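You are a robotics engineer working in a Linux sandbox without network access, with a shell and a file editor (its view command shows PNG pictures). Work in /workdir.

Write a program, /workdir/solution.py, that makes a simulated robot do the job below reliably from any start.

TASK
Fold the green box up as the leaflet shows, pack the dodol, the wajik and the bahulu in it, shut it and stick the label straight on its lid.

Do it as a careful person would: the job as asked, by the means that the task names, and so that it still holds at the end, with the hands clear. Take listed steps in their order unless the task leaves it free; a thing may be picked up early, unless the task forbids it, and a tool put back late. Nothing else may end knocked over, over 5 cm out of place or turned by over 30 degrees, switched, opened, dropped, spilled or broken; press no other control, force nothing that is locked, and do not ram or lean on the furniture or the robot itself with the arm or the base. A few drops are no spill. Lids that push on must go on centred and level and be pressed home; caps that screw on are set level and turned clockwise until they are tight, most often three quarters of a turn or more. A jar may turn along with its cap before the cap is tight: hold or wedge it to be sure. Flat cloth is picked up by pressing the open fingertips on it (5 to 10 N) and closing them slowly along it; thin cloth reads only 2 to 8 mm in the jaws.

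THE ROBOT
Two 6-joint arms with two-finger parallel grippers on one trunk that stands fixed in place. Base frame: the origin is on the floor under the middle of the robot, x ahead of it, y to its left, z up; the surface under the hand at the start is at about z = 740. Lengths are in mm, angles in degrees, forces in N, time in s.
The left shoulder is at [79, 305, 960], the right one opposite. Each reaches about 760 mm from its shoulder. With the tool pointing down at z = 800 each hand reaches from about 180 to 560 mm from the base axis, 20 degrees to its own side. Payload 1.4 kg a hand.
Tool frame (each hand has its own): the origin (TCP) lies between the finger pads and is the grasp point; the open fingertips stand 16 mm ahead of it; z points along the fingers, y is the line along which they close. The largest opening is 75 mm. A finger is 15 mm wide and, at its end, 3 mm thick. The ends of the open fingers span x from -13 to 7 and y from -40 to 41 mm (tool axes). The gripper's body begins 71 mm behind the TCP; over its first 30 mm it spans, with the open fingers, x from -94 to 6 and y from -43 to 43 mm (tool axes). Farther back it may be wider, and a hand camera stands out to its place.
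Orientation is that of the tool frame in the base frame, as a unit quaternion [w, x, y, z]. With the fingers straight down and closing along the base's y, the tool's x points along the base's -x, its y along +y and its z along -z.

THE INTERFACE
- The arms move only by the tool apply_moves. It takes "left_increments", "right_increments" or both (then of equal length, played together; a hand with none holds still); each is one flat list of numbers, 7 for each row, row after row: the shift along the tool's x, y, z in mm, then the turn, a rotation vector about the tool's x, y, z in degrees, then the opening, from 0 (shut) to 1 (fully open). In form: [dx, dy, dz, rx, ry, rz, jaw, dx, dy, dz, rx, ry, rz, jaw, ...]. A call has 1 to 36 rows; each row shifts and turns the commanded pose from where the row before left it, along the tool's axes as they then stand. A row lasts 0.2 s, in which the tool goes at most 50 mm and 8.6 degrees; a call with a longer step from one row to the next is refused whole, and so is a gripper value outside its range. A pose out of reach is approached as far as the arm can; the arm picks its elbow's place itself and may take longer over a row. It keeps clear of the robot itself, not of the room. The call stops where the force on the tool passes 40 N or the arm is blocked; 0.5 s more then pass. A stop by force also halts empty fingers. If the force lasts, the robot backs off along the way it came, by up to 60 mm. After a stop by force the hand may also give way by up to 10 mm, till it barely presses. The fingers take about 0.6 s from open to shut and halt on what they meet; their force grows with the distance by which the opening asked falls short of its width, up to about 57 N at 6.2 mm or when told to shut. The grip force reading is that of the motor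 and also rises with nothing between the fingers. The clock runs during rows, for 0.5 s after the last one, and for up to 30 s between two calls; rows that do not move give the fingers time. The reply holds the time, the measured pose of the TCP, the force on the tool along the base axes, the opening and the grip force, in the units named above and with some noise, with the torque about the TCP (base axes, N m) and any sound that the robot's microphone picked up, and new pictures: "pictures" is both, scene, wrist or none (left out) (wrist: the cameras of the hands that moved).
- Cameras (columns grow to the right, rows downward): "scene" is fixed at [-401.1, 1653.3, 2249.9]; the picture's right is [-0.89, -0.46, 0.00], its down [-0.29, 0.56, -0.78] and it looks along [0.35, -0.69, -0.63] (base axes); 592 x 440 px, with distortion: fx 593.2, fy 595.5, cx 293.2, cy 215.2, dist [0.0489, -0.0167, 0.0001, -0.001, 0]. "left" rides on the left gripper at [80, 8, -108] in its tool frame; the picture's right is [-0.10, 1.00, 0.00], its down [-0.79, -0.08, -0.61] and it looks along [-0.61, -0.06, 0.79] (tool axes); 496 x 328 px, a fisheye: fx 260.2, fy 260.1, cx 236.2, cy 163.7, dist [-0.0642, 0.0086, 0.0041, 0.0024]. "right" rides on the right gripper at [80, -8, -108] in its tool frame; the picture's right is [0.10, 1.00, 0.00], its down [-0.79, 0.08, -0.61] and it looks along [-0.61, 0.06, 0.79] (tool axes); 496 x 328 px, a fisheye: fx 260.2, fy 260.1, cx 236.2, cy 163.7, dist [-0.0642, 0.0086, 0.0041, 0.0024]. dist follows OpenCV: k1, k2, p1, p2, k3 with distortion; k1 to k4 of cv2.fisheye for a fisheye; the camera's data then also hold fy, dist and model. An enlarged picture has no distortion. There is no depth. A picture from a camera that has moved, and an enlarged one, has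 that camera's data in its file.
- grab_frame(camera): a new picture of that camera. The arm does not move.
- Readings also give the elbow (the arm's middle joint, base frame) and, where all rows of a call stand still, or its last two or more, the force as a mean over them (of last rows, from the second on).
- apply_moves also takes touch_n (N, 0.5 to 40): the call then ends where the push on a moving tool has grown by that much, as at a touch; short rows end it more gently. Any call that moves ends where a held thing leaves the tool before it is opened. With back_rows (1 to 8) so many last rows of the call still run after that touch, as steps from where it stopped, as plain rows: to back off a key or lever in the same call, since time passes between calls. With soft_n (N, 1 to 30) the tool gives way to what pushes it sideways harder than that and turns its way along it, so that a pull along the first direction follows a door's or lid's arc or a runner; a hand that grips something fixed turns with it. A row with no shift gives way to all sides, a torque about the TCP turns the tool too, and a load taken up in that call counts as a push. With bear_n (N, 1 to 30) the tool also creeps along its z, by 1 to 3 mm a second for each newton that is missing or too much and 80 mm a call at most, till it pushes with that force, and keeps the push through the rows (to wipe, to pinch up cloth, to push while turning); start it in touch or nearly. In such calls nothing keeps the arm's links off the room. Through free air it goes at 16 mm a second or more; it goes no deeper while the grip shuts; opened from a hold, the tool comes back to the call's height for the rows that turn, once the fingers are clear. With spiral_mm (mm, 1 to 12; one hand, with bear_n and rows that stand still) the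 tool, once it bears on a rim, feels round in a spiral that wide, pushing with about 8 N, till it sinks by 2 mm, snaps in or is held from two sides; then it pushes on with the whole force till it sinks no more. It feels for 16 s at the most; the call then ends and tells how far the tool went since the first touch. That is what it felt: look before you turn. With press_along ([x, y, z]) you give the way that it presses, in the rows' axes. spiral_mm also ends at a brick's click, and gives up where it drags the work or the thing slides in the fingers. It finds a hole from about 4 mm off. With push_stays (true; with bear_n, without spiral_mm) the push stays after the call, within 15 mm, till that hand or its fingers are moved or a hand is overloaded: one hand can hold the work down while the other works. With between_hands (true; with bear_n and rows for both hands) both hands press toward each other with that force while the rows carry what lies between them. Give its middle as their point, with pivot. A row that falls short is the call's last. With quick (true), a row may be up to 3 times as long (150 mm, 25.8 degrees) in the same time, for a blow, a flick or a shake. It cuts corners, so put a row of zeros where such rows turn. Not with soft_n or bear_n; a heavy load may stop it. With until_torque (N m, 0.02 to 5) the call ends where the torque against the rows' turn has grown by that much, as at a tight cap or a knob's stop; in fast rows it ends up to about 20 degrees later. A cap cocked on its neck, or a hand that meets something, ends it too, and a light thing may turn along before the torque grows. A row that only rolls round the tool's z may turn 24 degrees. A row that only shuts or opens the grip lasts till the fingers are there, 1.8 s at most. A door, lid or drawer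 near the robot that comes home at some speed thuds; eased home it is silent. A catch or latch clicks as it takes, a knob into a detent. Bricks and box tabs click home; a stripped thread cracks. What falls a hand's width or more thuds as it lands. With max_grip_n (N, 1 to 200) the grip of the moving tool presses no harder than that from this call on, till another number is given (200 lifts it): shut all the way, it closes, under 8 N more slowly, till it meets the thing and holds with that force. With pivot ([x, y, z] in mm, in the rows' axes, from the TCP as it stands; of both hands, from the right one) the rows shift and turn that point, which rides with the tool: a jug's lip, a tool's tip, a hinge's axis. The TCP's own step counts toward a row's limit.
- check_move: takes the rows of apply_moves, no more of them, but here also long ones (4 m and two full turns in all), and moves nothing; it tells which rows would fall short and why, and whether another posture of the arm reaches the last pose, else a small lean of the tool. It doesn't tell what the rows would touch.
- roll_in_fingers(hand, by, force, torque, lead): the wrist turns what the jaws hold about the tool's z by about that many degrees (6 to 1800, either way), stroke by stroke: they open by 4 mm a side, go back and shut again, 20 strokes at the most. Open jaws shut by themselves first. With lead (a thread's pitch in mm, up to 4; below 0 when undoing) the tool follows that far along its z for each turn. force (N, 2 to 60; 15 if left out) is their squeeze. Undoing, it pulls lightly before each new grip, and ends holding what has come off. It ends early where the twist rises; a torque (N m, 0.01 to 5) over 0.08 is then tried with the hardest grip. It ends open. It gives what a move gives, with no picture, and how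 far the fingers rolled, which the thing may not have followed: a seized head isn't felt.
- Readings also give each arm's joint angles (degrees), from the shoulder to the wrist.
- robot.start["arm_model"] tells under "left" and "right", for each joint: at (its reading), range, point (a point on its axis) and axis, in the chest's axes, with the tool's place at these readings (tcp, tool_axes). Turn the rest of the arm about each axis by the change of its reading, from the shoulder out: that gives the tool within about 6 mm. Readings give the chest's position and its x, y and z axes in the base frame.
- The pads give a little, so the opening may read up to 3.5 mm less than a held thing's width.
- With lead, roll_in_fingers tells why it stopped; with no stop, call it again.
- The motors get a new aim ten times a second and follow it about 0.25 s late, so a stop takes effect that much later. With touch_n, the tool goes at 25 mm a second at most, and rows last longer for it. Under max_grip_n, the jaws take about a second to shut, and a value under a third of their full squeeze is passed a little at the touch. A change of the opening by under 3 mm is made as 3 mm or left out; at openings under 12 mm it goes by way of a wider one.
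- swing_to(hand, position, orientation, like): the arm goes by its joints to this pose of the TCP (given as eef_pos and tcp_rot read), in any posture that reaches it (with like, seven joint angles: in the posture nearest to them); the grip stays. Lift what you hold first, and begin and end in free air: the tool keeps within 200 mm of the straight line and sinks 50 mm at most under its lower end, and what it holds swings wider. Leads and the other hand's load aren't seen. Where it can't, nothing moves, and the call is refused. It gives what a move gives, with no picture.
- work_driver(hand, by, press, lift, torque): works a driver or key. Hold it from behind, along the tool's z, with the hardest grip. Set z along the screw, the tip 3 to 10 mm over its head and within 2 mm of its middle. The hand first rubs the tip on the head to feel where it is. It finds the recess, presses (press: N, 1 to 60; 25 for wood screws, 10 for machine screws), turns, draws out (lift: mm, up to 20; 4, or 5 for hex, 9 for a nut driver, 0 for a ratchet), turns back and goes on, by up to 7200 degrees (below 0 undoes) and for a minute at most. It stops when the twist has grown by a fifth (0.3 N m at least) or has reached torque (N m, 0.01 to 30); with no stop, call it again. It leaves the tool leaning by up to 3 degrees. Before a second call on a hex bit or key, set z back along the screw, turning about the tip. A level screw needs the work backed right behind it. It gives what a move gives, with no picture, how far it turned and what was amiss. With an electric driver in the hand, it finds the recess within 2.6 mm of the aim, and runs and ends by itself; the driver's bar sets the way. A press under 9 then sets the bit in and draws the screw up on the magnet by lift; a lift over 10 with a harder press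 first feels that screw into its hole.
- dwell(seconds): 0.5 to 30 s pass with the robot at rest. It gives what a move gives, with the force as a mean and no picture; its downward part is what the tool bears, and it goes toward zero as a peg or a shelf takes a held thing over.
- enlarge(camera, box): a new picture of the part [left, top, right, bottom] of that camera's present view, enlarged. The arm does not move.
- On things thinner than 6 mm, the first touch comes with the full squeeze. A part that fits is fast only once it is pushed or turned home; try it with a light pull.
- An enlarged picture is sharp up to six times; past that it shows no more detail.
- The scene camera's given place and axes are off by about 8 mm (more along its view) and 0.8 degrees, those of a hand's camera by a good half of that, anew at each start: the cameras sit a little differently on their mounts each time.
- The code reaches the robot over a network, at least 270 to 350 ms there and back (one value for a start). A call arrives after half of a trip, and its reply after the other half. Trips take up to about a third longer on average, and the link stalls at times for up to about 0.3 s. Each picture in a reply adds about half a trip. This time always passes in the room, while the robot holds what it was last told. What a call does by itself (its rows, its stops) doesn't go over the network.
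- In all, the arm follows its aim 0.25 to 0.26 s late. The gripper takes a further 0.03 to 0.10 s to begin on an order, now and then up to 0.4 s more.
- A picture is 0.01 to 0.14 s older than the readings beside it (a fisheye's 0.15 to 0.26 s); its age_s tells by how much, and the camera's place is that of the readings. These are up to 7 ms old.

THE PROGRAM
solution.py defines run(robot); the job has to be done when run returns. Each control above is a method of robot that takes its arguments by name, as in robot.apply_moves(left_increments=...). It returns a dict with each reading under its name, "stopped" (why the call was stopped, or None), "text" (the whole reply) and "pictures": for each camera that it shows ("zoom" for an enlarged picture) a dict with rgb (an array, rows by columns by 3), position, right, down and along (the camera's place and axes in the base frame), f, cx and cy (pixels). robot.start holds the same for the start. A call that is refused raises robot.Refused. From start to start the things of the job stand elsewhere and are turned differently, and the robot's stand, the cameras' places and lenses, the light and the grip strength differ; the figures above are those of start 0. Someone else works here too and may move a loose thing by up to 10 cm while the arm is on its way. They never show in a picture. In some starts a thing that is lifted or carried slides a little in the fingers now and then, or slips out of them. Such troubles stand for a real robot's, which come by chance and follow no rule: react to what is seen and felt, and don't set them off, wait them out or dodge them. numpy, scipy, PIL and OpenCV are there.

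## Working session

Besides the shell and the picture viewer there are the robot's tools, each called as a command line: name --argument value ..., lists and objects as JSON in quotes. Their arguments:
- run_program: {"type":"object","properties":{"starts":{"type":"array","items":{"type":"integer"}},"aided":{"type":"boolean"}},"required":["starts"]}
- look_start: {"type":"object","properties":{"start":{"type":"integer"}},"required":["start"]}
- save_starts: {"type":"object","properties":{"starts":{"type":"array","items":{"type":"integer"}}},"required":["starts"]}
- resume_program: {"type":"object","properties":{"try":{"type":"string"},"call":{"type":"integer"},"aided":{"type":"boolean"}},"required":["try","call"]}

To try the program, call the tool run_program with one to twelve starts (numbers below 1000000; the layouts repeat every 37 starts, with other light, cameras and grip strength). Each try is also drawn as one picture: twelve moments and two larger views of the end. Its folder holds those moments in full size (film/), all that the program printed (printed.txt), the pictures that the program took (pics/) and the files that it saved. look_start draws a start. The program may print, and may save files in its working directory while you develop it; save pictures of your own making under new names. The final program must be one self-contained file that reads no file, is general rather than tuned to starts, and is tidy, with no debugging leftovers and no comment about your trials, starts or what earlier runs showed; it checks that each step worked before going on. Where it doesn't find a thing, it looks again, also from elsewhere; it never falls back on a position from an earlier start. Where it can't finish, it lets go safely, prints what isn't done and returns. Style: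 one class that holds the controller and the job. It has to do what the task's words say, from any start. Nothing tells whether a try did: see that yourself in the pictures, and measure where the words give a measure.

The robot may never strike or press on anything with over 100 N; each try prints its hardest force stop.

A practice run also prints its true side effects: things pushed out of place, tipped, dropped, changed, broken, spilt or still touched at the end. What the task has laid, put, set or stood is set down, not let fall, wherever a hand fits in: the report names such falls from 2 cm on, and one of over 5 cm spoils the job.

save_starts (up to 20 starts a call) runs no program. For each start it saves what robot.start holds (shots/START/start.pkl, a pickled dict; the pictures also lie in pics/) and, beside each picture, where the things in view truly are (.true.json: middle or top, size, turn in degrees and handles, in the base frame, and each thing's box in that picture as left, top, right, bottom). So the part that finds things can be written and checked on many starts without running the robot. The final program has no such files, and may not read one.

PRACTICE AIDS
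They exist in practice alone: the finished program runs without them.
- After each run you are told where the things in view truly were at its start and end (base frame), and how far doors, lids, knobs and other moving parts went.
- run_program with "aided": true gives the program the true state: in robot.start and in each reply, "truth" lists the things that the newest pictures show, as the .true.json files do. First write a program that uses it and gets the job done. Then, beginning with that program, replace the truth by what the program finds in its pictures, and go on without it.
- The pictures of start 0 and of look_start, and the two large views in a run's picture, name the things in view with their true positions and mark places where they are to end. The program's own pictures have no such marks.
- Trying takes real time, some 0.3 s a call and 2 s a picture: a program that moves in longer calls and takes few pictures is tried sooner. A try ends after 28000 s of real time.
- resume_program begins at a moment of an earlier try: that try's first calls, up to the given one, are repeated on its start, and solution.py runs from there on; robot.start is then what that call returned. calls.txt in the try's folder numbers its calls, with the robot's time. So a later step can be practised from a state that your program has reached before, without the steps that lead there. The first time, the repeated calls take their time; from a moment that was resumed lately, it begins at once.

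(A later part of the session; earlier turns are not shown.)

```bash
cd /workdir/src; cat 00_head.py 01_const.py
```

```text
"""Folds the gift box, packs the three sweets, shuts the lid and sticks the label on it.

Lengths are in mm, angles in degrees, forces in N. The box frame lies on the table under the
middle of the box's floor: x along the long side, y toward the lid, z up.
"""
from types import SimpleNamespace

import cv2
import numpy as np
from scipy.ndimage import map_coordinates
from scipy.spatial.transform import Rotation

HANDS = ("left", "right")
OTHER = {"left": "right", "right": "left"}
SIDE = {"left": 1, "right": -1}
X, Y, Z = np.eye(3)
TABLE = 740.0
TIP = 16.0
OPEN = 75.0


def sin(a):
    return np.sin(np.radians(a))


def cos(a):
    return np.cos(np.radians(a))


def wrap(a):
    return (a + 180) % 360 - 180


def norm(v):
    return np.linalg.norm(v, axis=-1)


def unit(v):
    v = np.asarray(v, float)
    return v / np.maximum(norm(v), 1e-9)[..., None]


def dot(a, b):
    return (a * b).sum(-1)


def pose(turn=np.eye(3), place=(0, 0, 0)):
    turn, place = np.asarray(turn, float), np.asarray(place, float)
    m = np.zeros(np.broadcast_shapes(turn.shape[:-2], place.shape[:-1]) + (4, 4))
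    m[..., :3, :3], m[..., :3, 3], m[..., 3, 3] = turn, place, 1
    return m


def shift(*v):
    return pose(place=v[0] if len(v) == 1 else v)


def spin(axis, angle):
    """Rotation matrices about an axis, or about rotation vectors if the angle is 1."""
    return Rotation.from_rotvec(np.asarray(angle, float)[..., None] * axis, degrees=True).as_matrix()


def swing(point, axis, angle):
    """The motion that turns about a line."""
    turn = spin(np.asarray(axis, float), angle)
    return pose(turn, point - turn @ point)


def inv(m):
    turn = np.swapaxes(m[..., :3, :3], -1, -2)
    return pose(turn, -(turn @ m[..., :3, 3:])[..., 0])


def carry(m, points):
    return np.asarray(points, float) @ np.swapaxes(m[..., :3, :3], -1, -2) + (
        m[..., None, :3, 3] if np.ndim(points) > 1 else m[..., :3, 3])


def motion(v):
    """A pose from six numbers: rotation vector, shift."""
    return pose(spin(v[..., :3], 1.0), v[..., 3:6])


def six(m):
    return np.concatenate([Rotation.from_matrix(m[..., :3, :3]).as_rotvec(degrees=True), m[..., :3, 3]], -1)


def planar(x, y, yaw, z=TABLE):
    return pose(spin(Z, yaw), np.stack(np.broadcast_arrays(x, y, z), -1))


def heading(m):
    return np.degrees(np.arctan2(m[..., 1, 0], m[..., 0, 0]))


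def project(camera, points):
    """Pixels of points that are given in the camera's own frame."""
    off = np.hypot(points[..., 0], points[..., 1]) + 1e-9
    k = camera.get("dist")
    if camera.get("model") == "fisheye":
        t = np.arctan2(off, points[..., 2])
        s = t * t
        scale = t * (1 + s * (k[0] + s * (k[1] + s * (k[2] + s * k[3])))) / off
    else:
        scale = 1 / np.maximum(points[..., 2], 1e-3)
        if k is not None:
            s = np.minimum((off * scale) ** 2, 2)
            scale = scale * (1 + s * (k[0] + s * (k[1] + s * k[4])))
    return points[..., :2] * scale[..., None] * (camera["f"], camera.get("fy", camera["f"])) + (
        camera["cx"], camera["cy"])


def camera_pose(camera):
    axes = np.c_[camera["right"], camera["down"], camera["along"]]
    return pose(Rotation.from_matrix(axes).as_matrix(), camera["position"])


def sample(image, pixels, outside=np.nan):
    return map_coordinates(image, [pixels[..., 1], pixels[..., 0]], order=1, cval=outside)


def dotted(line, gap):
    """Points spread along a polyline, and the line's direction at each."""
    points, ways = [], []
    for a, b in zip(line[:-1], line[1:]):
        n = int(norm(b - a) / gap + 0.3)
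        points += [a + (b - a) * (k + 0.5) / n for k in range(n)]
        ways += [unit(b - a)] * n
    return np.reshape(points, (-1, line.shape[1])), np.reshape(ways, (-1, line.shape[1]))


def peak(score, offsets, reach):
    """For each row, the place and height of the best peak, nearer ones preferred."""
    score = np.nan_to_num(score)
    inner = score[:, 1:-1]
    is_peak = (inner >= score[:, :-2]) & (inner > score[:, 2:])
    best = (inner * is_peak * np.exp(-0.5 * (offsets[1:-1] / reach) ** 2)).argmax(1) + 1
    row = np.arange(len(best))
    a, b, c = score[row, best - 1], score[row, best], score[row, best + 1]
    fine = 0.5 * (a - c) / np.minimum(a - 2 * b + c, -1e-9)
    return offsets[best] + (offsets[1] - offsets[0]) * np.clip(fine, -1, 1), b * is_peak[row, best - 1]


# The blank, lying flat. Each panel: its parent, the way in which it extends from its crease,
# the crease's distance from the middle along that way, and its outline from crease end to crease end.
HALF_CARD = 1.5
FLOOR_X, FLOOR_Y, WALL = 98.3, 54.1, 63.1
EAR = [(95, 57), (143, 58), (147, 62), (147, 100), (122, 114), (95, 115.2)]
MIDDLE_PANELS = {
    "front": ("floor", -Y, 54.1, [(-97, -54.1), (-97, -117.3), (-11, -117.3), (-7.5, -109.5), (0, -106.5),
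                                  (7.5, -109.5), (11, -117.3), (97, -117.3), (97, -54.1)]),
    "back": ("floor", Y, 54.1, [(97, 54.1), (97, 117.2), (-97, 117.2), (-97, 54.1)]),
    "lid": ("back", Y, 117.2, [(88, 117.2), (88, 221.8), (-88, 221.8), (-88, 117.2)]),
    "tuck": ("lid", Y, 221.8, [(83.5, 221.8), (83.5, 262), (81, 271), (75, 277), (67, 280), (-67, 280),
                               (-75, 277), (-81, 271), (-83.5, 262), (-83.5, 221.8)]),
}
SIDE_PANELS = {
    "front ear": ("front", 95, [(x, -y) for x, y in EAR[::-1]]),
    "back ear": ("back", 95, EAR),
    "outer": ("floor", 98.3, [(98.3, -55.5), (161.3, -55.5), (161.3, 55.5), (98.3, 55.5)]),
    "top": ("outer", 161.3, [(161.3, -53.5), (168.1, -53.5), (168.1, 53.5), (161.3, 53.5)]),
    "inner": ("top", 168.1, [(168.1, -51.5), (232, -49), (232, 49), (168.1, 51.5)]),
    "wing": ("lid", 87, [(87, 118), (100, 123), (115, 132), (130, 146), (143.5, 165), (143.5, 197), (87, 216.8)]),
}
SLOT = [(89, 17), (89, 39.5), (94, 39.5), (94, 17), (89, 17)]

# The left gripper's outline as its camera sees it when it is open, from the fingertips.
GRIPPER_OUTLINE = [
    [(6.5, -62, -73.7), (7.4, -61.1, -70), (7.4, -55.1, -55.3), (7.1, -47.6, -36.7), (6.7, -44.4, -27.6),
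     (6, -40.2, 0), (6, -37.5, 0), (-7.3, -37.5, -0.3), (-37.1, -37.5, -42.8), (-48.4, -37.5, -59.5)],
    [(-36.4, 37.5, -46.3), (-8.8, 37.5, -2.1), (6, 37.5, 0), (6, 40.2, 0), (7.2, 44.4, -28.6),
     (7.6, 49.8, -42.7), (7.1, 59.8, -65.7), (6.4, 60.6, -79.3)],
    [(2.3, -17.9, -87.3), (2.3, -1, -87.3)],
    [(8.4, 3.1, -80.4), (8.5, 21, -80.4)],
]

# The arms: stiffness (N m per degree) and dead band from friction (degrees) of each joint.
STIFFNESS = np.radians([80, 80, 80, 10, 10, 10])
DEAD_BAND = np.array([0.22, 0.9, 0.62, 0.63, 0.48, 0.5])
# What is learnt about an arm: joint offsets, pose of its base, pose of its camera, give under load.
ARM_MEAN = np.r_[np.zeros(18), 0, 0, -0.5, 1.1, 0.9, 0]
ARM_SPREAD = np.r_[np.full(6, 3.0), 1, 1, 1, 15, 15, 8, 0.4, 0.4, 0.4, 4, 4, 6, 0.01, 0.2, 0.3, 0.5, 0.5, 0.5]
LOOK_NOISE = np.r_[np.full(3, 0.15), np.full(3, 0.7)]
PLATE = (np.array([-150, -600, 801]), np.array([151, 600, 864]))


class Snag(Exception):
    """A step that did not go as planned."""


def to(goal=None, **more):
    """A waypoint: goal (pose of the fingertips), force, at (where it acts), jaw, step, rows."""
    return dict(more, goal=goal)


def hand_pose(tip, along, x, at=(0, 0, 0)):
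    """The pose with the fingers along a way, the camera toward x and the hand's point `at` on `tip`."""
    along = unit(along)
    x = unit(np.asarray(x, float) - along * dot(along, np.asarray(x, float)))
    return pose(np.c_[x, np.cross(along, x), along], tip) @ shift(-np.asarray(at, float))


def box_distance(points, low, high):
    gap = np.maximum(low - points, points - high)
    return norm(np.maximum(gap, 0)) + np.minimum(gap.max(-1), 0)


class Packer:
    """The controller of the two arms, and the job."""
```

```bash
cd /workdir/src; cat 10_arm.py
```

```text
    def __init__(self, robot):
        self.robot = robot
        self.reply = robot.start
        self.arms = {h: self.read_arm(h) for h in HANDS}
        self.build_blank()
        self.build_gripper()
        self.angles = dict.fromkeys(self.panels, 0.0)
        self.box_places = []
        self.looks = []
        self.obstacles = {}
        self.sweets = {}
        for h in HANDS:
            self.resync(h)

    # ---------------------------------------------------------------- kinematics

    def read_arm(self, h):
        model = self.robot.start["arm_model"][h]
        used = [0, 1, 3, 4, 5, 6]
        chest = np.array(self.robot.start["chest position"]).round(-1)
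        a = SimpleNamespace(at=np.array(model["at"])[used], range=np.array(model["range"])[used],
                            points=np.array(model["point"])[used] + chest,
                            axes=unit(np.array(model["axis"])[used]))
        a.tool = pose(Rotation.from_matrix(np.transpose(model["tool_axes"])).as_matrix(),
                      model["tcp"] + chest) @ shift(0, 0, TIP)
        a.cross = np.cross(np.eye(3), a.axes[:, None])
        a.wrist = a.points[5] + a.axes[5] * dot(a.points[4] - a.points[5], a.axes[5])
        a.ahead = np.cross(a.axes[1], Z) * np.sign(dot(np.cross(a.axes[1], Z), a.points[1] - a.points[0]))
        a.mount = inv(self.read_pose(h)) @ camera_pose(self.robot.start["pictures"][h])
        a.learnt, a.mean, a.weight = ARM_MEAN.copy(), ARM_MEAN.copy(), np.diag(ARM_SPREAD ** -2.0)
        a.jaw = self.reply[h + "_grip_width"]
        return a

    def read_pose(self, h):
        w, x, y, z = self.reply[h + "_tcp_rot"]
        return pose(Rotation.from_quat([x, y, z, w]).as_matrix(), self.reply[h + "_eef_pos"]) @ shift(0, 0, TIP)

    @staticmethod
    def chain(a, q):
        """Fingertip poses, joint points and joint axes for rows of joint angles."""
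        turn, place = np.broadcast_to(np.eye(3), q.shape[:-1] + (3, 3)), np.zeros(3)
        s, c = sin(q - a.at)[..., None, None], cos(q - a.at)[..., None, None]
        points, axes = [], []
        for i, k in enumerate(a.cross):
            axes.append(turn @ a.axes[i])
            points.append(turn @ a.points[i] + place)
            turn = turn @ (np.eye(3) + s[..., i, :, :] * k + (1 - c[..., i, :, :]) * (k @ k))
            place = points[-1] - turn @ a.points[i]
        return pose(turn, place) @ a.tool, np.stack(points, -2), np.stack(axes, -2)

    def solve(self, a, goal):
        """Joint angles for fingertip poses, and how many degrees they stay within the arm's reach."""
        def signed(u, v, axis):
            return np.degrees(np.arctan2(dot(np.cross(u, v), axis), dot(u, v) - dot(u, axis) * dot(v, axis)))

        def flat(v, ahead=a.ahead):
            return dot(v, ahead) + 1j * v[..., 2]

        wrist = goal[..., :3, :3] @ carry(inv(a.tool), a.wrist) + goal[..., :3, 3]
        ahead = unit((wrist - a.points[0]) * (1, 1, 0))
        roll = goal[..., :3, :3] @ (a.tool[:3, :3].T @ a.axes[5])
        pitch = np.angle(flat(roll, ahead) / flat(a.axes[5]))
        upper, fore = flat(a.points[2] - a.points[1]), flat(a.points[3] - a.points[2])
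        reach = (flat(wrist - a.points[0], ahead) - flat(a.points[1] - a.points[0])
                 - flat(a.wrist - a.points[3]) * np.exp(1j * pitch))
        inner = (abs(reach) ** 2 - abs(upper) ** 2 - abs(fore) ** 2) / (2 * abs(upper * fore))
        elbow = -np.arccos(np.clip(inner, -1, 1)) - np.angle(fore / upper)
        shoulder = np.angle(reach / (upper + fore * np.exp(1j * elbow)))
        sense = a.axes[1:4] @ np.cross(a.ahead, Z)
        q = np.zeros(goal.shape[:-2] + (6,)) + a.at
        q[..., 0] += signed(a.ahead, ahead, a.axes[0])
        q[..., 1:4] += np.degrees(np.stack([shoulder, elbow, pitch - shoulder - elbow], -1)) * np.sign(sense)
        q[..., 3] = wrap(q[..., 3])
        axes = self.chain(a, q)[2]
        q[..., 4] += signed(axes[..., 5, :], roll, axes[..., 4, :])
        tool, _, axes = self.chain(a, q)
        q[..., 5] = wrap(q[..., 5] + signed(tool[..., :3, 0], goal[..., :3, 0], axes[..., 5, :]))
        spare = np.minimum(q - a.range[:, 0], a.range[:, 1] - q).min(-1)
        return q, np.minimum(np.minimum(spare, 162 - q[..., 2]), (0.95 - inner) * 200)

    def torques(self, a, q, force=None, at=None):
        """Joint torques (N m): of the arm's own weight, or of a force at a point of the hand."""
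        tool, points, axes = self.chain(a, q)
        if force is not None:
            point = (tool[..., :3, :3] @ at[..., None])[..., 0] + tool[..., :3, 3]
            return dot(np.cross(point[..., None, :] - points, force[..., None, :]), axes) / 1000
        masses = ((1.2, points[..., 1:3, :].mean(-2), 1), (1.0, points[..., 2:4, :].mean(-2), 2),
                  (0.4, points[..., 4, :], 3), (1.0, carry(tool, (-40, 0, -126)), 5))
        return sum(dot(np.cross(centre[..., None, :] - points, -9.81 * mass * Z), axes) * (np.arange(6) <= link)
                   for mass, centre, link in masses) / 1000

    @staticmethod
    def base(a, learnt):
        return shift(a.points[0]) @ motion(learnt[6:12]) @ shift(-a.points[0])

    def true_pose(self, a, q, load, learnt):
        """Where the fingertips truly are when the motors read q under these torques."""
        return self.base(a, learnt) @ self.chain(a, q + learnt[:6] + learnt[18:] * load)[0]

    def motor_angles(self, h, goal, push=0.0):
        """The readings at which the fingertips truly are at these poses, and the reach to spare."""
        a = self.arms[h]
        true, spare = self.solve(a, inv(self.base(a, a.learnt)) @ goal)
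        q = true - a.learnt[:6]
        q = q - a.learnt[18:] * (self.torques(a, q) - push)
        return q, np.minimum(spare, np.minimum(q - a.range[:, 0], a.range[:, 1] - q).min(-1))

    def joints(self, h):
        return self.solve(self.arms[h], self.read_pose(h))[0]

    def where(self, h):
        """The true pose of the fingertips now."""
        a, q = self.arms[h], self.joints(h)
        return self.true_pose(a, q, self.torques(a, q) - self.torques(a, q, a.force, a.contact), a.learnt)

    def width(self, h):
        return self.reply[h + "_grip_width"]

    # ---------------------------------------------------------------- moving

    def resync(self, h):
        """Takes the hand's present pose for what it was last told."""
        a = self.arms[h]
        a.force, a.contact, a.sense = np.zeros(3), np.zeros(3), np.zeros(6)
        a.told, a.q, a.goal = self.read_pose(h), self.joints(h), self.where(h)

    def expand(self, h, ways, step):
        """Rows (pose, force, contact point, jaw) that lead the hand through the waypoints."""
        a = self.arms[h]
        goal, force, contact, jaw, rows = a.goal, a.force, a.contact, a.jaw, []
        for way in ways if isinstance(ways, list) else [ways]:
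            way = way if isinstance(way, dict) else to(way)
            end = goal if way["goal"] is None else way["goal"]
            end_force, end_contact = (np.asarray(way.get(k, v), float) for k, v in (("force", force), ("at", contact)))
            jaw, turn = way.get("jaw", jaw), six(inv(goal) @ end)[:3]
            line = end[:3, 3] - goal[:3, 3]
            n = max(way.get("rows", 1), int(np.ceil(max(norm(line) / way.get("step", step), norm(turn) / 7.5) - 1e-6)))
            for t in np.arange(1, n + 1) / n:
                rows.append((pose(goal[:3, :3] @ spin(turn, t), goal[:3, 3] + line * t),
                             force + (end_force - force) * t, contact + (end_contact - contact) * t, jaw))
            goal, force, contact = end, end_force, end_contact
        return rows

    def move(self, plans, step=30, **options):
        """Leads one hand or both through their waypoints, allowing for friction and for the soft joints."""
        plans = {h: self.expand(h, ways, step) for h, ways in plans.items()}
        solved = {}
        for h, rows in plans.items():
            goals, forces, contacts, _ = map(np.array, zip(*rows))
            push = self.torques(self.arms[h], self.motor_angles(h, goals)[0], forces, contacts)
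            q, spare = self.motor_angles(h, goals, push)
            if spare.min() < -1.5:
                raise Snag(f"the {h} hand can't reach there")
            solved[h] = q, push
        orders = {}
        for h, (q, push) in solved.items():
            a, orders[h] = self.arms[h], []
            for angles, torque, row in zip(q, push, plans[h]):
                a.sense = np.clip(a.sense + (angles - a.q) / 0.25, -1, 1)
                a.q, (a.goal, a.force, a.contact, a.jaw) = angles, row
                orders[h].append((angles + DEAD_BAND * a.sense + torque / STIFFNESS, a.jaw))
        self.send(orders, **options)

    def settle(self, *hands, times=2, within=1.0):
        """Nudges the joints that friction has left off their aim."""
        for _ in range(times):
            orders = {}
            for h in hands:
                a = self.arms[h]
                if norm(self.chain(a, a.q)[0][:3, 3] - self.read_pose(h)[:3, 3]) < within:
                    continue
                off = a.q - self.joints(h)
                further = np.where(off * a.sense > 0, a.sense + off / DEAD_BAND, np.sign(off))
                a.sense = np.where(abs(off) > (0.08, 0.08, 0.08, 0.2, 0.2, 0.3), further, a.sense)
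                push = self.torques(a, a.q, a.force, a.contact)
                orders[h] = [(a.q + DEAD_BAND * a.sense + push / STIFFNESS, a.jaw)]
            if orders:
                self.send(orders)

    def send(self, orders, **options):
        """Turns rows of joint angles into the robot's steps and plays them."""
        count = max(map(len, orders.values()))
        poses, rows = {}, {h: [] for h in orders}
        for h in orders:
            a = self.arms[h]
            orders[h] += orders[h][-1:] * (count - len(orders[h]))
            q = np.clip([order[0] for order in orders[h]], a.range[:, 0] + 0.4, a.range[:, 1] - 0.4)
            poses[h] = np.concatenate([a.told[None], self.chain(a, q)[0]]) @ shift(0, 0, -TIP)
        steps = {h: six(inv(p[:-1]) @ p[1:]) for h, p in poses.items()}
        for i in range(count):
            n = 1 + int(max(max(norm(s[i, :3]) / 8.5, norm(s[i, 3:]) / 49) for s in steps.values()))
            for h in orders:
                parts = motion(steps[h][i] * np.arange(n + 1)[:, None] / n)
                rows[h] += [[*d[3:], *d[:3], orders[h][i][1] / OPEN] for d in six(inv(parts[:-1]) @ parts[1:])]
        for h in orders:
            self.arms[h].told = poses[h][-1] @ shift(0, 0, TIP)
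        for i in range(0, len(rows[h]), 36):
            self.reply = self.robot.apply_moves(
                **{h + "_increments": np.ravel(r[i:i + 36]).tolist() for h, r in rows.items()}, **options)
            fault = self.reply["stopped"] or next((k + str(v) for k, v in self.reply.items() if "out of reach" in k), None)
            if fault:
                for h in orders:
                    self.resync(h)
                raise Snag("the arm stopped: " + fault)

    def wait(self, seconds):
        self.reply = self.robot.dwell(seconds=seconds)

    # ---------------------------------------------------------------- clearance

    def build_gripper(self):
        """Balls (x, y, z, radius) that fill a finger and the rest of the hand."""
        finger = []
        for depth in (2, 7, 13, 20, 28, 37, 47, 58, 70):
            r = np.interp(depth, (0, 28, 66), (1.5, 3.6, 11.5))
            back = -6.5 - 0.85 * depth + r
            finger += [(x, r, -depth, r) for x in np.linspace(back, 6.5 - r, 2 + int((6 - back) / max(2 * r, 9)))]
        self.finger = np.array(finger)
        self.palm = np.array([(x, y, -95, 14) for x in (-80, -56, -32, -8) for y in (-30, -10, 10, 30)]
                             + [(-44, 0, z, 31) for z in (-135, -160, -185)]
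                             + [(x, 5, -141, 7) for x in (0, 20, 40, 60)] + [(86, 8, -134, 16)], float)

    def balls(self, h, q, jaw):
        """Centres (in the arm's own reckoning) and radii of the balls that fill an arm."""
        tool, points, axes = self.chain(self.arms[h], q)
        finger = self.finger + (0, jaw / 2, 0, 0)
        hand = np.vstack([finger, finger * (1, -1, 1, 1), self.palm * (1, SIDE[h], 1, 1)])
        wrist = carry(tool, (-44, 0, -182))
        out = unit(points[..., 4, :] - wrist)
        more = [(wrist + out * 45, 31), (wrist + out * 68, 29), (points[..., 3, :] + axes[..., 3, :] * 12, 35),
                (points[..., 3, :] - axes[..., 3, :] * 12, 35)]
        more += [(points[..., 3, :] + (points[..., 2, :] - points[..., 3, :]) * t, 32) for t in np.linspace(0.2, 1, 5)]
        return (np.concatenate([carry(tool, hand[:, :3]), np.stack([m[0] for m in more], -2)], -2),
                np.r_[hand[:, 3], [m[1] for m in more]])

    def true_balls(self, h, q, jaw):
        a = self.arms[h]
        centres, radii = self.balls(h, q + a.learnt[:6] + a.learnt[18:] * self.torques(a, q), jaw)
        return carry(self.base(a, a.learnt), centres), radii

    def room(self, h, goals, jaw=OPEN, other=None):
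        """For each pose: what is left to spare of reach, and of the gaps to the robot and to what stands about."""
        q, spare = self.motor_angles(h, goals)
        centres, radii = self.balls(h, q, jaw)
        gaps = [spare * 3, (box_distance(centres, *PLATE) - radii).min(-1) - 24]
        if other is not None:
            others, other_radii = self.balls(OTHER[h], *other)
            some = np.r_[0:len(radii) - 33:3, len(radii) - 33:len(radii)]
            apart = norm(centres[..., some, None, :] - others[..., None, some, :]) - radii[some, None] - other_radii[some]
            gaps.append(apart.min((-1, -2)) - 26)
        centres, radii = self.true_balls(h, q, jaw)
        gaps.append((centres[..., 2] - radii)[..., 2 * len(self.finger):].min(-1) - TABLE - 6)
        for place, low, high in self.obstacles.values():
            gaps.append((box_distance(carry(inv(place), centres), low, high) - radii).min(-1) - 8)
        return np.min(gaps, 0)

    def stance(self, h):
        return self.arms[h].q, self.arms[h].jaw
```

```bash
cd /workdir/src; cat 20_vision.py 99_run.py; cat /tmp/t2.py
```

```text
    # ---------------------------------------------------------------- the box's shape

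    def build_blank(self):
        """The panels, and points along their cut edges and creases."""
        table = dict(MIDDLE_PANELS)
        for h in HANDS:
            for name, (parent, crease, outline) in SIDE_PANELS.items():
                table[f"{h} {name}"] = (f"{h} {parent}" if parent in SIDE_PANELS else parent, -SIDE[h] * X, crease,
                                        (np.array(outline) * (-SIDE[h], 1))[::-SIDE[h]])
        floor = np.array([(-1, -1), (1, -1), (1, 1), (-1, 1)]) * (FLOOR_X, FLOOR_Y)
        self.panels = {"floor": SimpleNamespace(parent=None, outline=floor, line=["floor"])}
        for name, (parent, way, crease, outline) in table.items():
            self.panels[name] = SimpleNamespace(
                parent=parent, way=way, hinge=way * crease + Z * HALF_CARD, axis=np.cross(way, Z),
                outline=np.array(outline, float), line=self.panels[parent].line + [name])
        names = list(self.panels)
        lines = [("floor", "floor", (np.array(SLOT) * (sx, sy))[::sx * sy]) for sx in (1, -1) for sy in (1, -1)]
        for name, panel in self.panels.items():
            hull = cv2.convexHull(panel.outline.astype(np.float32))[:, 0]
            panel.normals = unit(np.roll(hull, -1, 0) - hull) @ [[0, -1], [1, 0]]
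            panel.limits = dot(panel.normals, hull)
            if panel.parent:
                lines += [(name, name, panel.outline[[-1, 0]]), (panel.parent, name, panel.outline[[0, -1]])]
            if panel.parent and name not in ("back", "lid"):
                lines.append((name, "floor", panel.outline))
        rows = []
        for name, crease, line in lines:
            points, ways = dotted(line, 5.0)
            for point, way in zip(points, ways):
                inside = [p for p in self.panels.values() if p.parent == name and crease == "floor"
                          and abs(point @ p.way[:2] - p.hinge @ p.way) < 2.5]
                if not inside or name == "floor":
                    rows.append((*point, way[1], -way[0], names.index(name), names.index(crease)))
        rows = np.array(rows)
        self.edges = SimpleNamespace(points=np.c_[rows[:, :2], np.full(len(rows), HALF_CARD)],
                                     normals=np.c_[rows[:, 2:4], np.zeros(len(rows))],
                                     panel=rows[:, 4].astype(int), crease=rows[:, 5].astype(int))
        self.moved_by = np.array([[other in panel.line[1:] for other in names] for panel in self.panels.values()])

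    def folded(self, angles=None):
        """Each panel's motion from the flat blank to its place at these crease angles."""
        angles = {**self.angles, **(angles or {})}
        poses = {"floor": np.eye(4)}
        for name, panel in list(self.panels.items())[1:]:
            poses[name] = poses[panel.parent] @ swing(panel.hinge, panel.axis, angles[name])
        return poses

    @property
    def box(self):
        return planar(*self.box_places[-1])

    def hidden(self, eye, points, poses, balls):
        """Which points (box frame) the box itself or an arm hides from the eye."""
        rays = points - eye
        length = norm(rays)
        out = np.zeros(len(points), bool)
        for panel, place in zip(self.panels.values(), poses):
            start, ways = carry(inv(place), eye), rays @ place[:3, :3]
            t = (HALF_CARD - start[2]) / np.where(abs(ways[:, 2]) < 1e-6, 1e-6, ways[:, 2])
            hits = start[:2] + ways[:, :2] * t[:, None]
            out |= (t > 0) & ((1 - t) * length > 1.5) & (hits @ panel.normals.T < panel.limits + 0.5).all(1)
        centres, radii = balls[0] - eye, balls[1]
        far = norm(centres)
        along = (rays / length[:, None]) @ centres.T
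        near = far ** 2 - along ** 2 < (radii + 1.5 + 0.02 * far) ** 2
        return out | (near & (along > 0) & (along < length[:, None] + radii) & (far > 40)).any(1)

    def edge_points(self, eye, angles):
        """The edges of the faces that are turned toward the eye, in the box frame."""
        poses = np.array(list(self.folded(angles).values()))
        e, own = self.edges, poses[self.edges.panel]
        middle = (own[:, :3, :3] @ e.points[..., None])[..., 0] + own[:, :3, 3]
        outward, up = (own[:, :3, :3] @ e.normals[..., None])[..., 0], own[:, :3, 2]
        facing = dot(unit(eye - middle), up)
        fold = np.array([{**self.angles, **angles}[name] for name in self.panels])[e.crease]
        side = np.sign(facing)
        mitre = np.clip(-side * np.tan(np.radians(fold) / 2), -2, 0.6)
        points = middle + HALF_CARD * (up * side[:, None] + outward * mitre[:, None])
        usable = (abs(facing) > 0.15) & ((e.crease == 0) | (fold > 25))
        return points, outward, up, usable, poses

    # ---------------------------------------------------------------- seeing the box

    def shoot(self, h):
        """A picture of a hand's camera, with what the fitting needs."""
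        self.reply = {**self.reply, **self.robot.grab_frame(camera=h)}
        return self.prepare(h, self.reply["pictures"][h])

    def prepare(self, h, camera):
        rgb = cv2.GaussianBlur(camera["rgb"].astype(np.float32), (0, 0), 0.6)
        a, q = self.arms[h], self.joints(h)
        return SimpleNamespace(hand=h, camera=camera, rgb=rgb, green=rgb[..., 1] - rgb[..., 0], light=rgb.mean(2),
                               q=q, load=self.torques(a, q) - self.torques(a, q, a.force, a.contact),
                               arms={k: (self.joints(k), self.width(k)) for k in HANDS})

    def eye(self, view, learnt=None):
        """The true pose of the camera that took a view."""
        a = self.arms[view.hand]
        learnt = a.learnt if learnt is None else learnt
        return self.true_pose(a, view.q, view.load, learnt) @ a.mount @ motion(learnt[12:18])

    def arm_balls(self, view, frame):
        centres, radii = zip(*(self.true_balls(h, *view.arms[h]) for h in HANDS))
        return carry(frame, np.vstack(centres)), np.concatenate(radii)

    def find_edges(self, view, eye, angles, reach):
        """Looks across each visible edge of the model for the edge in the picture."""
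        points, outward, up, usable, poses = self.edge_points(eye[:3, 3], angles)
        local = inv(eye)
        pixels = project(view.camera, carry(local, points))
        height, width = view.light.shape
        usable &= (abs(pixels - (width / 2, height / 2)) < (width / 2 - 4, height / 2 - 4)).all(1)
        usable &= unit(carry(local, points))[:, 2] > 0.55
        index = np.flatnonzero(usable)
        index = index[~self.hidden(eye[:3, 3], points[index], poses, self.arm_balls(view, eye @ inv(self.eye(view))))]
        points, outward, pixels = points[index], outward[index], pixels[index]
        across = unit(project(view.camera, carry(local, points + np.cross(up[index], outward))) - pixels)[:, ::-1] * (1, -1)
        across *= np.sign(dot(project(view.camera, carry(local, points + outward)) - pixels, across))[:, None]
        offsets = np.arange(-reach - 3.5, reach + 3.6, 0.5)
        line = pixels[:, None] + across[:, None] * offsets[:, None]
        green, light = sample(view.green, line), sample(view.light, line)
        inside, beyond = green[:, :-10], green[:, 10:]
        is_green = inside > 0.17 * light[:, :-10] + 3
        colour = (green[:, 3:-7] - green[:, 7:-3]) / np.maximum(inside, 8)
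        shade = abs(light[:, 3:-7] - light[:, 7:-3]) / (light[:, :-10] + light[:, 10:] + 10) * 2
        on_green = (beyond > 0.17 * light[:, 10:] + 3) & (np.minimum(green[:, 7:-3], green[:, 8:-2]) > 0.15 * light[:, 7:-3])
        found, strength = peak(is_green * np.where(on_green, np.minimum(shade * 1.5, shade * 0.3 + 0.2), colour),
                               offsets[5:-5], reach)
        return SimpleNamespace(index=index, points=points, across=across, target=pixels + across * found[:, None],
                               off=found, strength=strength, poses=poses)

    def fit_box(self, view, eye, spread, free, reaches):
        """Fits the camera's pose (box frame) and the free creases to a view.

        spread: how far box (x, y, yaw) and camera (turn, shift) may be off; free: the same for creases.
        """
        names = list(self.panels)
        columns = [names.index(name) for name in free]
        prior = np.r_[spread[0], spread[0], spread[1], [spread[2]] * 3, [spread[3]] * 3, list(free.values())] ** -2.0
        x, start = np.zeros(len(prior)), eye

        def state():
            return (inv(planar(*x[:3], 0)) @ start @ motion(x[3:9]),
                    {name: self.angles[name] + d for name, d in zip(free, x[9:])})

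        for reach in reaches:
            eye, angles = state()
            e = self.find_edges(view, eye, angles, reach)
            good = e.strength > 0.14
            index, points, across, off = e.index[good], e.points[good], e.across[good], e.off[good]
            local = carry(inv(eye), points)
            slope = np.stack([dot(project(view.camera, local + d * 0.1) - project(view.camera, local), across) * 10
                              for d in np.eye(3)], -1)
            in_box = slope @ eye[:3, :3].T
            parts = [in_box[:, :2], np.radians(np.cross(points, in_box)[:, 2:]),
                     -np.radians(np.cross(local, slope)), -slope]
            for name, column in zip(free, columns):
                panel, place = self.panels[name], e.poses[column]
                parts.append((np.radians(np.cross(points - carry(place, panel.hinge), in_box) @ (place[:3, :3] @ panel.axis))
                              * self.moved_by[self.edges.panel[index], column])[:, None])
            jacobian, change = np.hstack(parts), np.zeros(len(x))
            trust = np.clip(e.strength[good] / 0.5, 0.25, 1) ** 2 * np.where(self.edges.crease[index] > 0, 0.3, 1)
            for scale in (reach, reach / 2, reach / 3, reach / 4, reach / 4):
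                weight = trust / (1 + ((off - jacobian @ change) / scale) ** 2) ** 2 / max(1, reach / 2) ** 2
                normal, pull = jacobian.T @ (jacobian * weight[:, None]), jacobian.T @ (weight * off)
                change = np.linalg.solve(normal + np.diag(prior), pull - prior * x)
            x = x + change
        eye, angles = state()
        normal, pull = normal[3:, 3:], pull[3:] - normal[3:] @ change
        creases = np.linalg.inv(normal[6:, 6:] + np.diag(prior[9:]))
        hit = np.zeros(len(e.index), bool)
        hit[good] = abs(off - jacobian @ change) < 1.3
        doubt = np.diag(np.linalg.inv(jacobian.T @ (jacobian * weight[:, None]) + np.diag(prior))) ** 0.5
        return SimpleNamespace(
            eye=eye, angles=angles, moved=x[:3], doubt=dict(zip(free, doubt[9:])), place_doubt=doubt[:3],
            hits=hit.sum(), share=hit.mean() if len(hit) else 0.0, edges=e, hit=hit,
            normal=normal[:6, :6] - normal[:6, 6:] @ creases @ normal[6:, :6],
            pull=pull[:6] - normal[:6, 6:] @ creases @ (pull[6:] - prior[9:] * x[9:]))

    # ---------------------------------------------------------------- learning the arms

    def fit_mount(self, view):
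        """Finds how the camera sits on the open hand, from the fingers' outline."""
        h = view.hand
        a = self.arms[h]
        points, ways = (np.vstack(v) * (1, SIDE[h], 1) for v in zip(*(dotted(np.array(line, float), 2.5)
                                                                     for line in GRIPPER_OUTLINE)))
        image = view.rgb[..., 1]
        dark = np.median(image[-38:-13, 170:330])
        x, prior = np.zeros(6), ARM_SPREAD[12:18] ** -2.0

        def pixels(x, ahead=0.0):
            return project(view.camera, carry(inv(a.mount @ motion(x)), points + ways * ahead))

        for reach in (24, 18, 12, 8, 4, 2, 2):
            here = pixels(x)
            across = unit(pixels(x, 0.2) - here)[:, ::-1] * (SIDE[h], -SIDE[h])
            offsets = np.arange(-reach - 4, reach + 4.1, 0.5)
            line = sample(image, here[:, None] + across[:, None] * offsets[:, None])
            off, strength = peak((line[:, 8:-4] - line[:, 4:-8]) * (line[:, :-12] < dark * 1.6)
                                 * (line[:, 12:] > 1.35 * line[:, :-12]), offsets[6:-6], reach)
            jacobian = np.stack([dot(pixels(x + d * 0.01) - here, across) * 100 for d in np.eye(6)], -1)
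            change = np.zeros(6)
            for scale in (reach, reach / 2, reach / 4, reach / 4):
                weight = (strength > 12) / (1 + ((off - jacobian @ change) / scale) ** 2) ** 2 / max(1, reach / 2) ** 2
                normal = jacobian.T @ (jacobian * weight[:, None]) + np.diag(prior)
                change = np.linalg.solve(normal, jacobian.T @ (weight * off) - prior * x)
            x = x + change
        if (weight > 0.5).mean() < 0.55:
            return False
        a.mean[12:18] = a.learnt[12:18] = x
        a.weight[12:18, 12:18] = np.linalg.inv(np.linalg.inv(normal) + np.diag([0.05] * 3 + [0.3] * 3) ** 2)
        return True

    def remember(self, view, fit):
        """Keeps what a fit tells about the camera's pose over the box, and learns from it."""
        soften = np.linalg.inv(np.eye(6) + fit.normal * LOOK_NOISE ** 2)
        self.looks.append(SimpleNamespace(hand=view.hand, q=view.q, load=view.load, eye=fit.eye,
                                          place=len(self.box_places) - 1,
                                          normal=soften @ fit.normal, pull=soften @ fit.pull))
        self.adjust()

    def adjust(self, rounds=2):
        """Finds the arms' errors and the box's places that agree best with all the looks."""
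        size = len(ARM_MEAN)
        for _ in range(rounds):
            places = np.array(self.box_places)
            normal = np.diag(np.r_[np.zeros(2 * size), np.full(places.size, 1e-3)])
            pull = np.zeros(len(normal))
            for i, (h, a) in enumerate(self.arms.items()):
                own = np.arange(size) + i * size
                normal[np.ix_(own, own)] += a.weight
                pull[own] -= a.weight @ (a.learnt - a.mean)
                looks = [look for look in self.looks if look.hand == h]
                if not looks:
                    continue
                many = SimpleNamespace(hand=h, **{k: np.array([getattr(look, k) for look in looks])
                                                  for k in ("q", "load", "eye", "place")})

                def error(d):
                    return six(inv(planar(*(places[many.place] + d[size:]).T) @ many.eye) @ self.eye(many, a.learnt + d[:size]))

                off = error(np.zeros(size + 3))
                slopes = np.stack([(error(d * 0.01) - off) * 100 for d in np.eye(size + 3)], -1)
                for look, e, slope in zip(looks, off, slopes):
                    force = look.pull - look.normal @ e
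                    misfit = force @ np.linalg.solve(look.normal + 1e-3 * np.eye(6), force)
                    trust = 1 / (1 + misfit / 40) if len(looks) > 4 else 1
                    both = np.r_[own, 2 * size + 3 * look.place + np.arange(3)]
                    normal[np.ix_(both, both)] += trust * slope.T @ look.normal @ slope
                    pull[both] += trust * slope.T @ force
                    look.misfit = misfit
            change = np.linalg.solve(normal, pull)
            for i, a in enumerate(self.arms.values()):
                a.learnt = a.learnt + change[i * size:(i + 1) * size]
            self.box_places = list(places + change[2 * size:].reshape(-1, 3))
        self.doubt = np.linalg.inv(normal)
        for h, a in self.arms.items():
            a.goal = self.true_pose(a, a.q, self.torques(a, a.q) - self.torques(a, a.q, a.force, a.contact), a.learnt)

    def top_view(self, view, cell=6.0, height=0.0):
        """The view laid onto the table: colours, where they count, and the cells' places."""
        grid = np.stack(np.meshgrid(np.arange(-120, 1000, cell), np.arange(-720, 720, cell), [TABLE + height],
                                    indexing="ij"), -1)[:, :, 0]
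        local = carry(inv(self.eye(view)), grid)
        pixels = project(view.camera, local).astype(np.float32)
        rgb = cv2.remap(view.rgb, pixels[..., 0], pixels[..., 1], cv2.INTER_LINEAR)
        seen = cv2.remap(self.free_pixels(view), pixels[..., 0], pixels[..., 1], cv2.INTER_NEAREST) > 0
        return rgb, seen & (unit(local)[..., 2] > 0.55), grid

    def free_pixels(self, view):
        """The part of a view that no arm covers."""
        free = np.ones(view.light.shape, np.uint8)
        centres, radii = self.arm_balls(view, inv(self.eye(view)))
        for centre, radius, pixel in zip(centres, radii, project(view.camera, centres)):
            if norm(centre) > 40 and centre[2] > 0:
                size = view.camera["f"] * np.arcsin(min(0.99, (radius + 3) / norm(centre))) + 3
                cv2.circle(free, tuple(pixel.astype(int)), int(size), 0, -1)
        return free

    def spot_blank(self, view):
        """Places (x, y, yaw) at which the flat blank fits the green of a view, the best first."""
        cell, half = 6.0, 54
        rgb, seen, grid = self.top_view(view, cell)
        red, green, blue = np.moveaxis(rgb, -1, 0)
        is_green = (green > 1.25 * red + 4) & (green > 1.08 * blue + 3)
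        evidence = (seen * np.where(is_green, 1.0, np.where(green > np.median(green[seen]) * 0.6, -1.0, -0.3))).astype(np.float32)
        found = []
        for yaw in range(-180, 180, 5):
            shape = np.zeros((2 * half + 1, 2 * half + 1), np.float32)
            for panel in self.panels.values():
                corners = panel.outline @ spin(Z, yaw)[:2, :2].T / cell + half
                cv2.fillPoly(shape, [(corners[:, ::-1] * 16).astype(np.int32)], 1, shift=4)
            scores = cv2.matchTemplate(evidence, shape, cv2.TM_CCORR)
            i, j = np.unravel_index(scores.argmax(), scores.shape)
            found.append((scores[i, j], *grid[i + half, j + half, :2], yaw))
        best = []
        for score, *place in sorted(found, reverse=True):
            if score > 300 and all(abs(wrap(place[2] - b[2])) > 20 for b in best):
                best.append(np.array(place))
        return best[:3]


def run(robot):
    Packer(robot).work()
import sys,pickle,json,time,glob; sys.path.insert(0,'/workdir')
exec(''.join(open(f).read() for f in sorted(glob.glob('/workdir/src/[0-2]*.py'))))
from mont import mont
np.set_printoptions(precision=2,suppress=True,linewidth=200)
st=pickle.load(open('/workdir/shots/9/start.pkl','rb')); p=Packer(SimpleNamespace(start=st))
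for h in HANDS:
    a=p.arms[h]; q=np.random.uniform(a.range[:,0]*.6+a.range[:,1]*.4,a.range[:,0]*.2+a.range[:,1]*.8,(500,6)); q[:,1]=abs(q[:,1])*.8
    G=p.chain(a,q)[0]; t=time.time(); q2,sp=p.solve(a,G); print(time.time()-t,np.percentile(abs(q2-q),[50,90],axis=0),np.percentile(abs(six(inv(G)@p.chain(a,q2)[0])),90,axis=0),p.joints(h),st[h+'_joint angles'])
print(len(p.edges.points),len(p.finger),len(p.palm))
ims=[]
for n in range(27):
    st=pickle.load(open(f'/workdir/shots/{n}/start.pkl','rb')); p=Packer(SimpleNamespace(start=st))
    tr=[t for f in glob.glob(f'/workdir/shots/{n}/pics/*.true.json') for t in json.load(open(f))['things'] if t['name']=='green box'][0]
    o=f"{n} {tr['centre'][:2]} {tr['yaw']}"
    for h in HANDS:
        t=time.time(); v=p.prepare(h,st['pictures'][h]); ok=p.fit_mount(v); best=None
        for pl in p.spot_blank(v):
            f=p.fit_box(v,inv(planar(*pl))@p.eye(v),(25,6,4,20),{},(20,16,12,8,5,3,2,2))
            if best is None or f.hits>best[1].hits: best=pl,f
        o+=f' | {ok}'
        if best: pl,f=best; B=p.eye(v)@inv(f.eye); o+=f' {pl} hits {f.hits} {f.share:.2f} {B[:3,3].round()} {heading(B):.0f} {time.time()-t:.1f}s'
    print(o)
```

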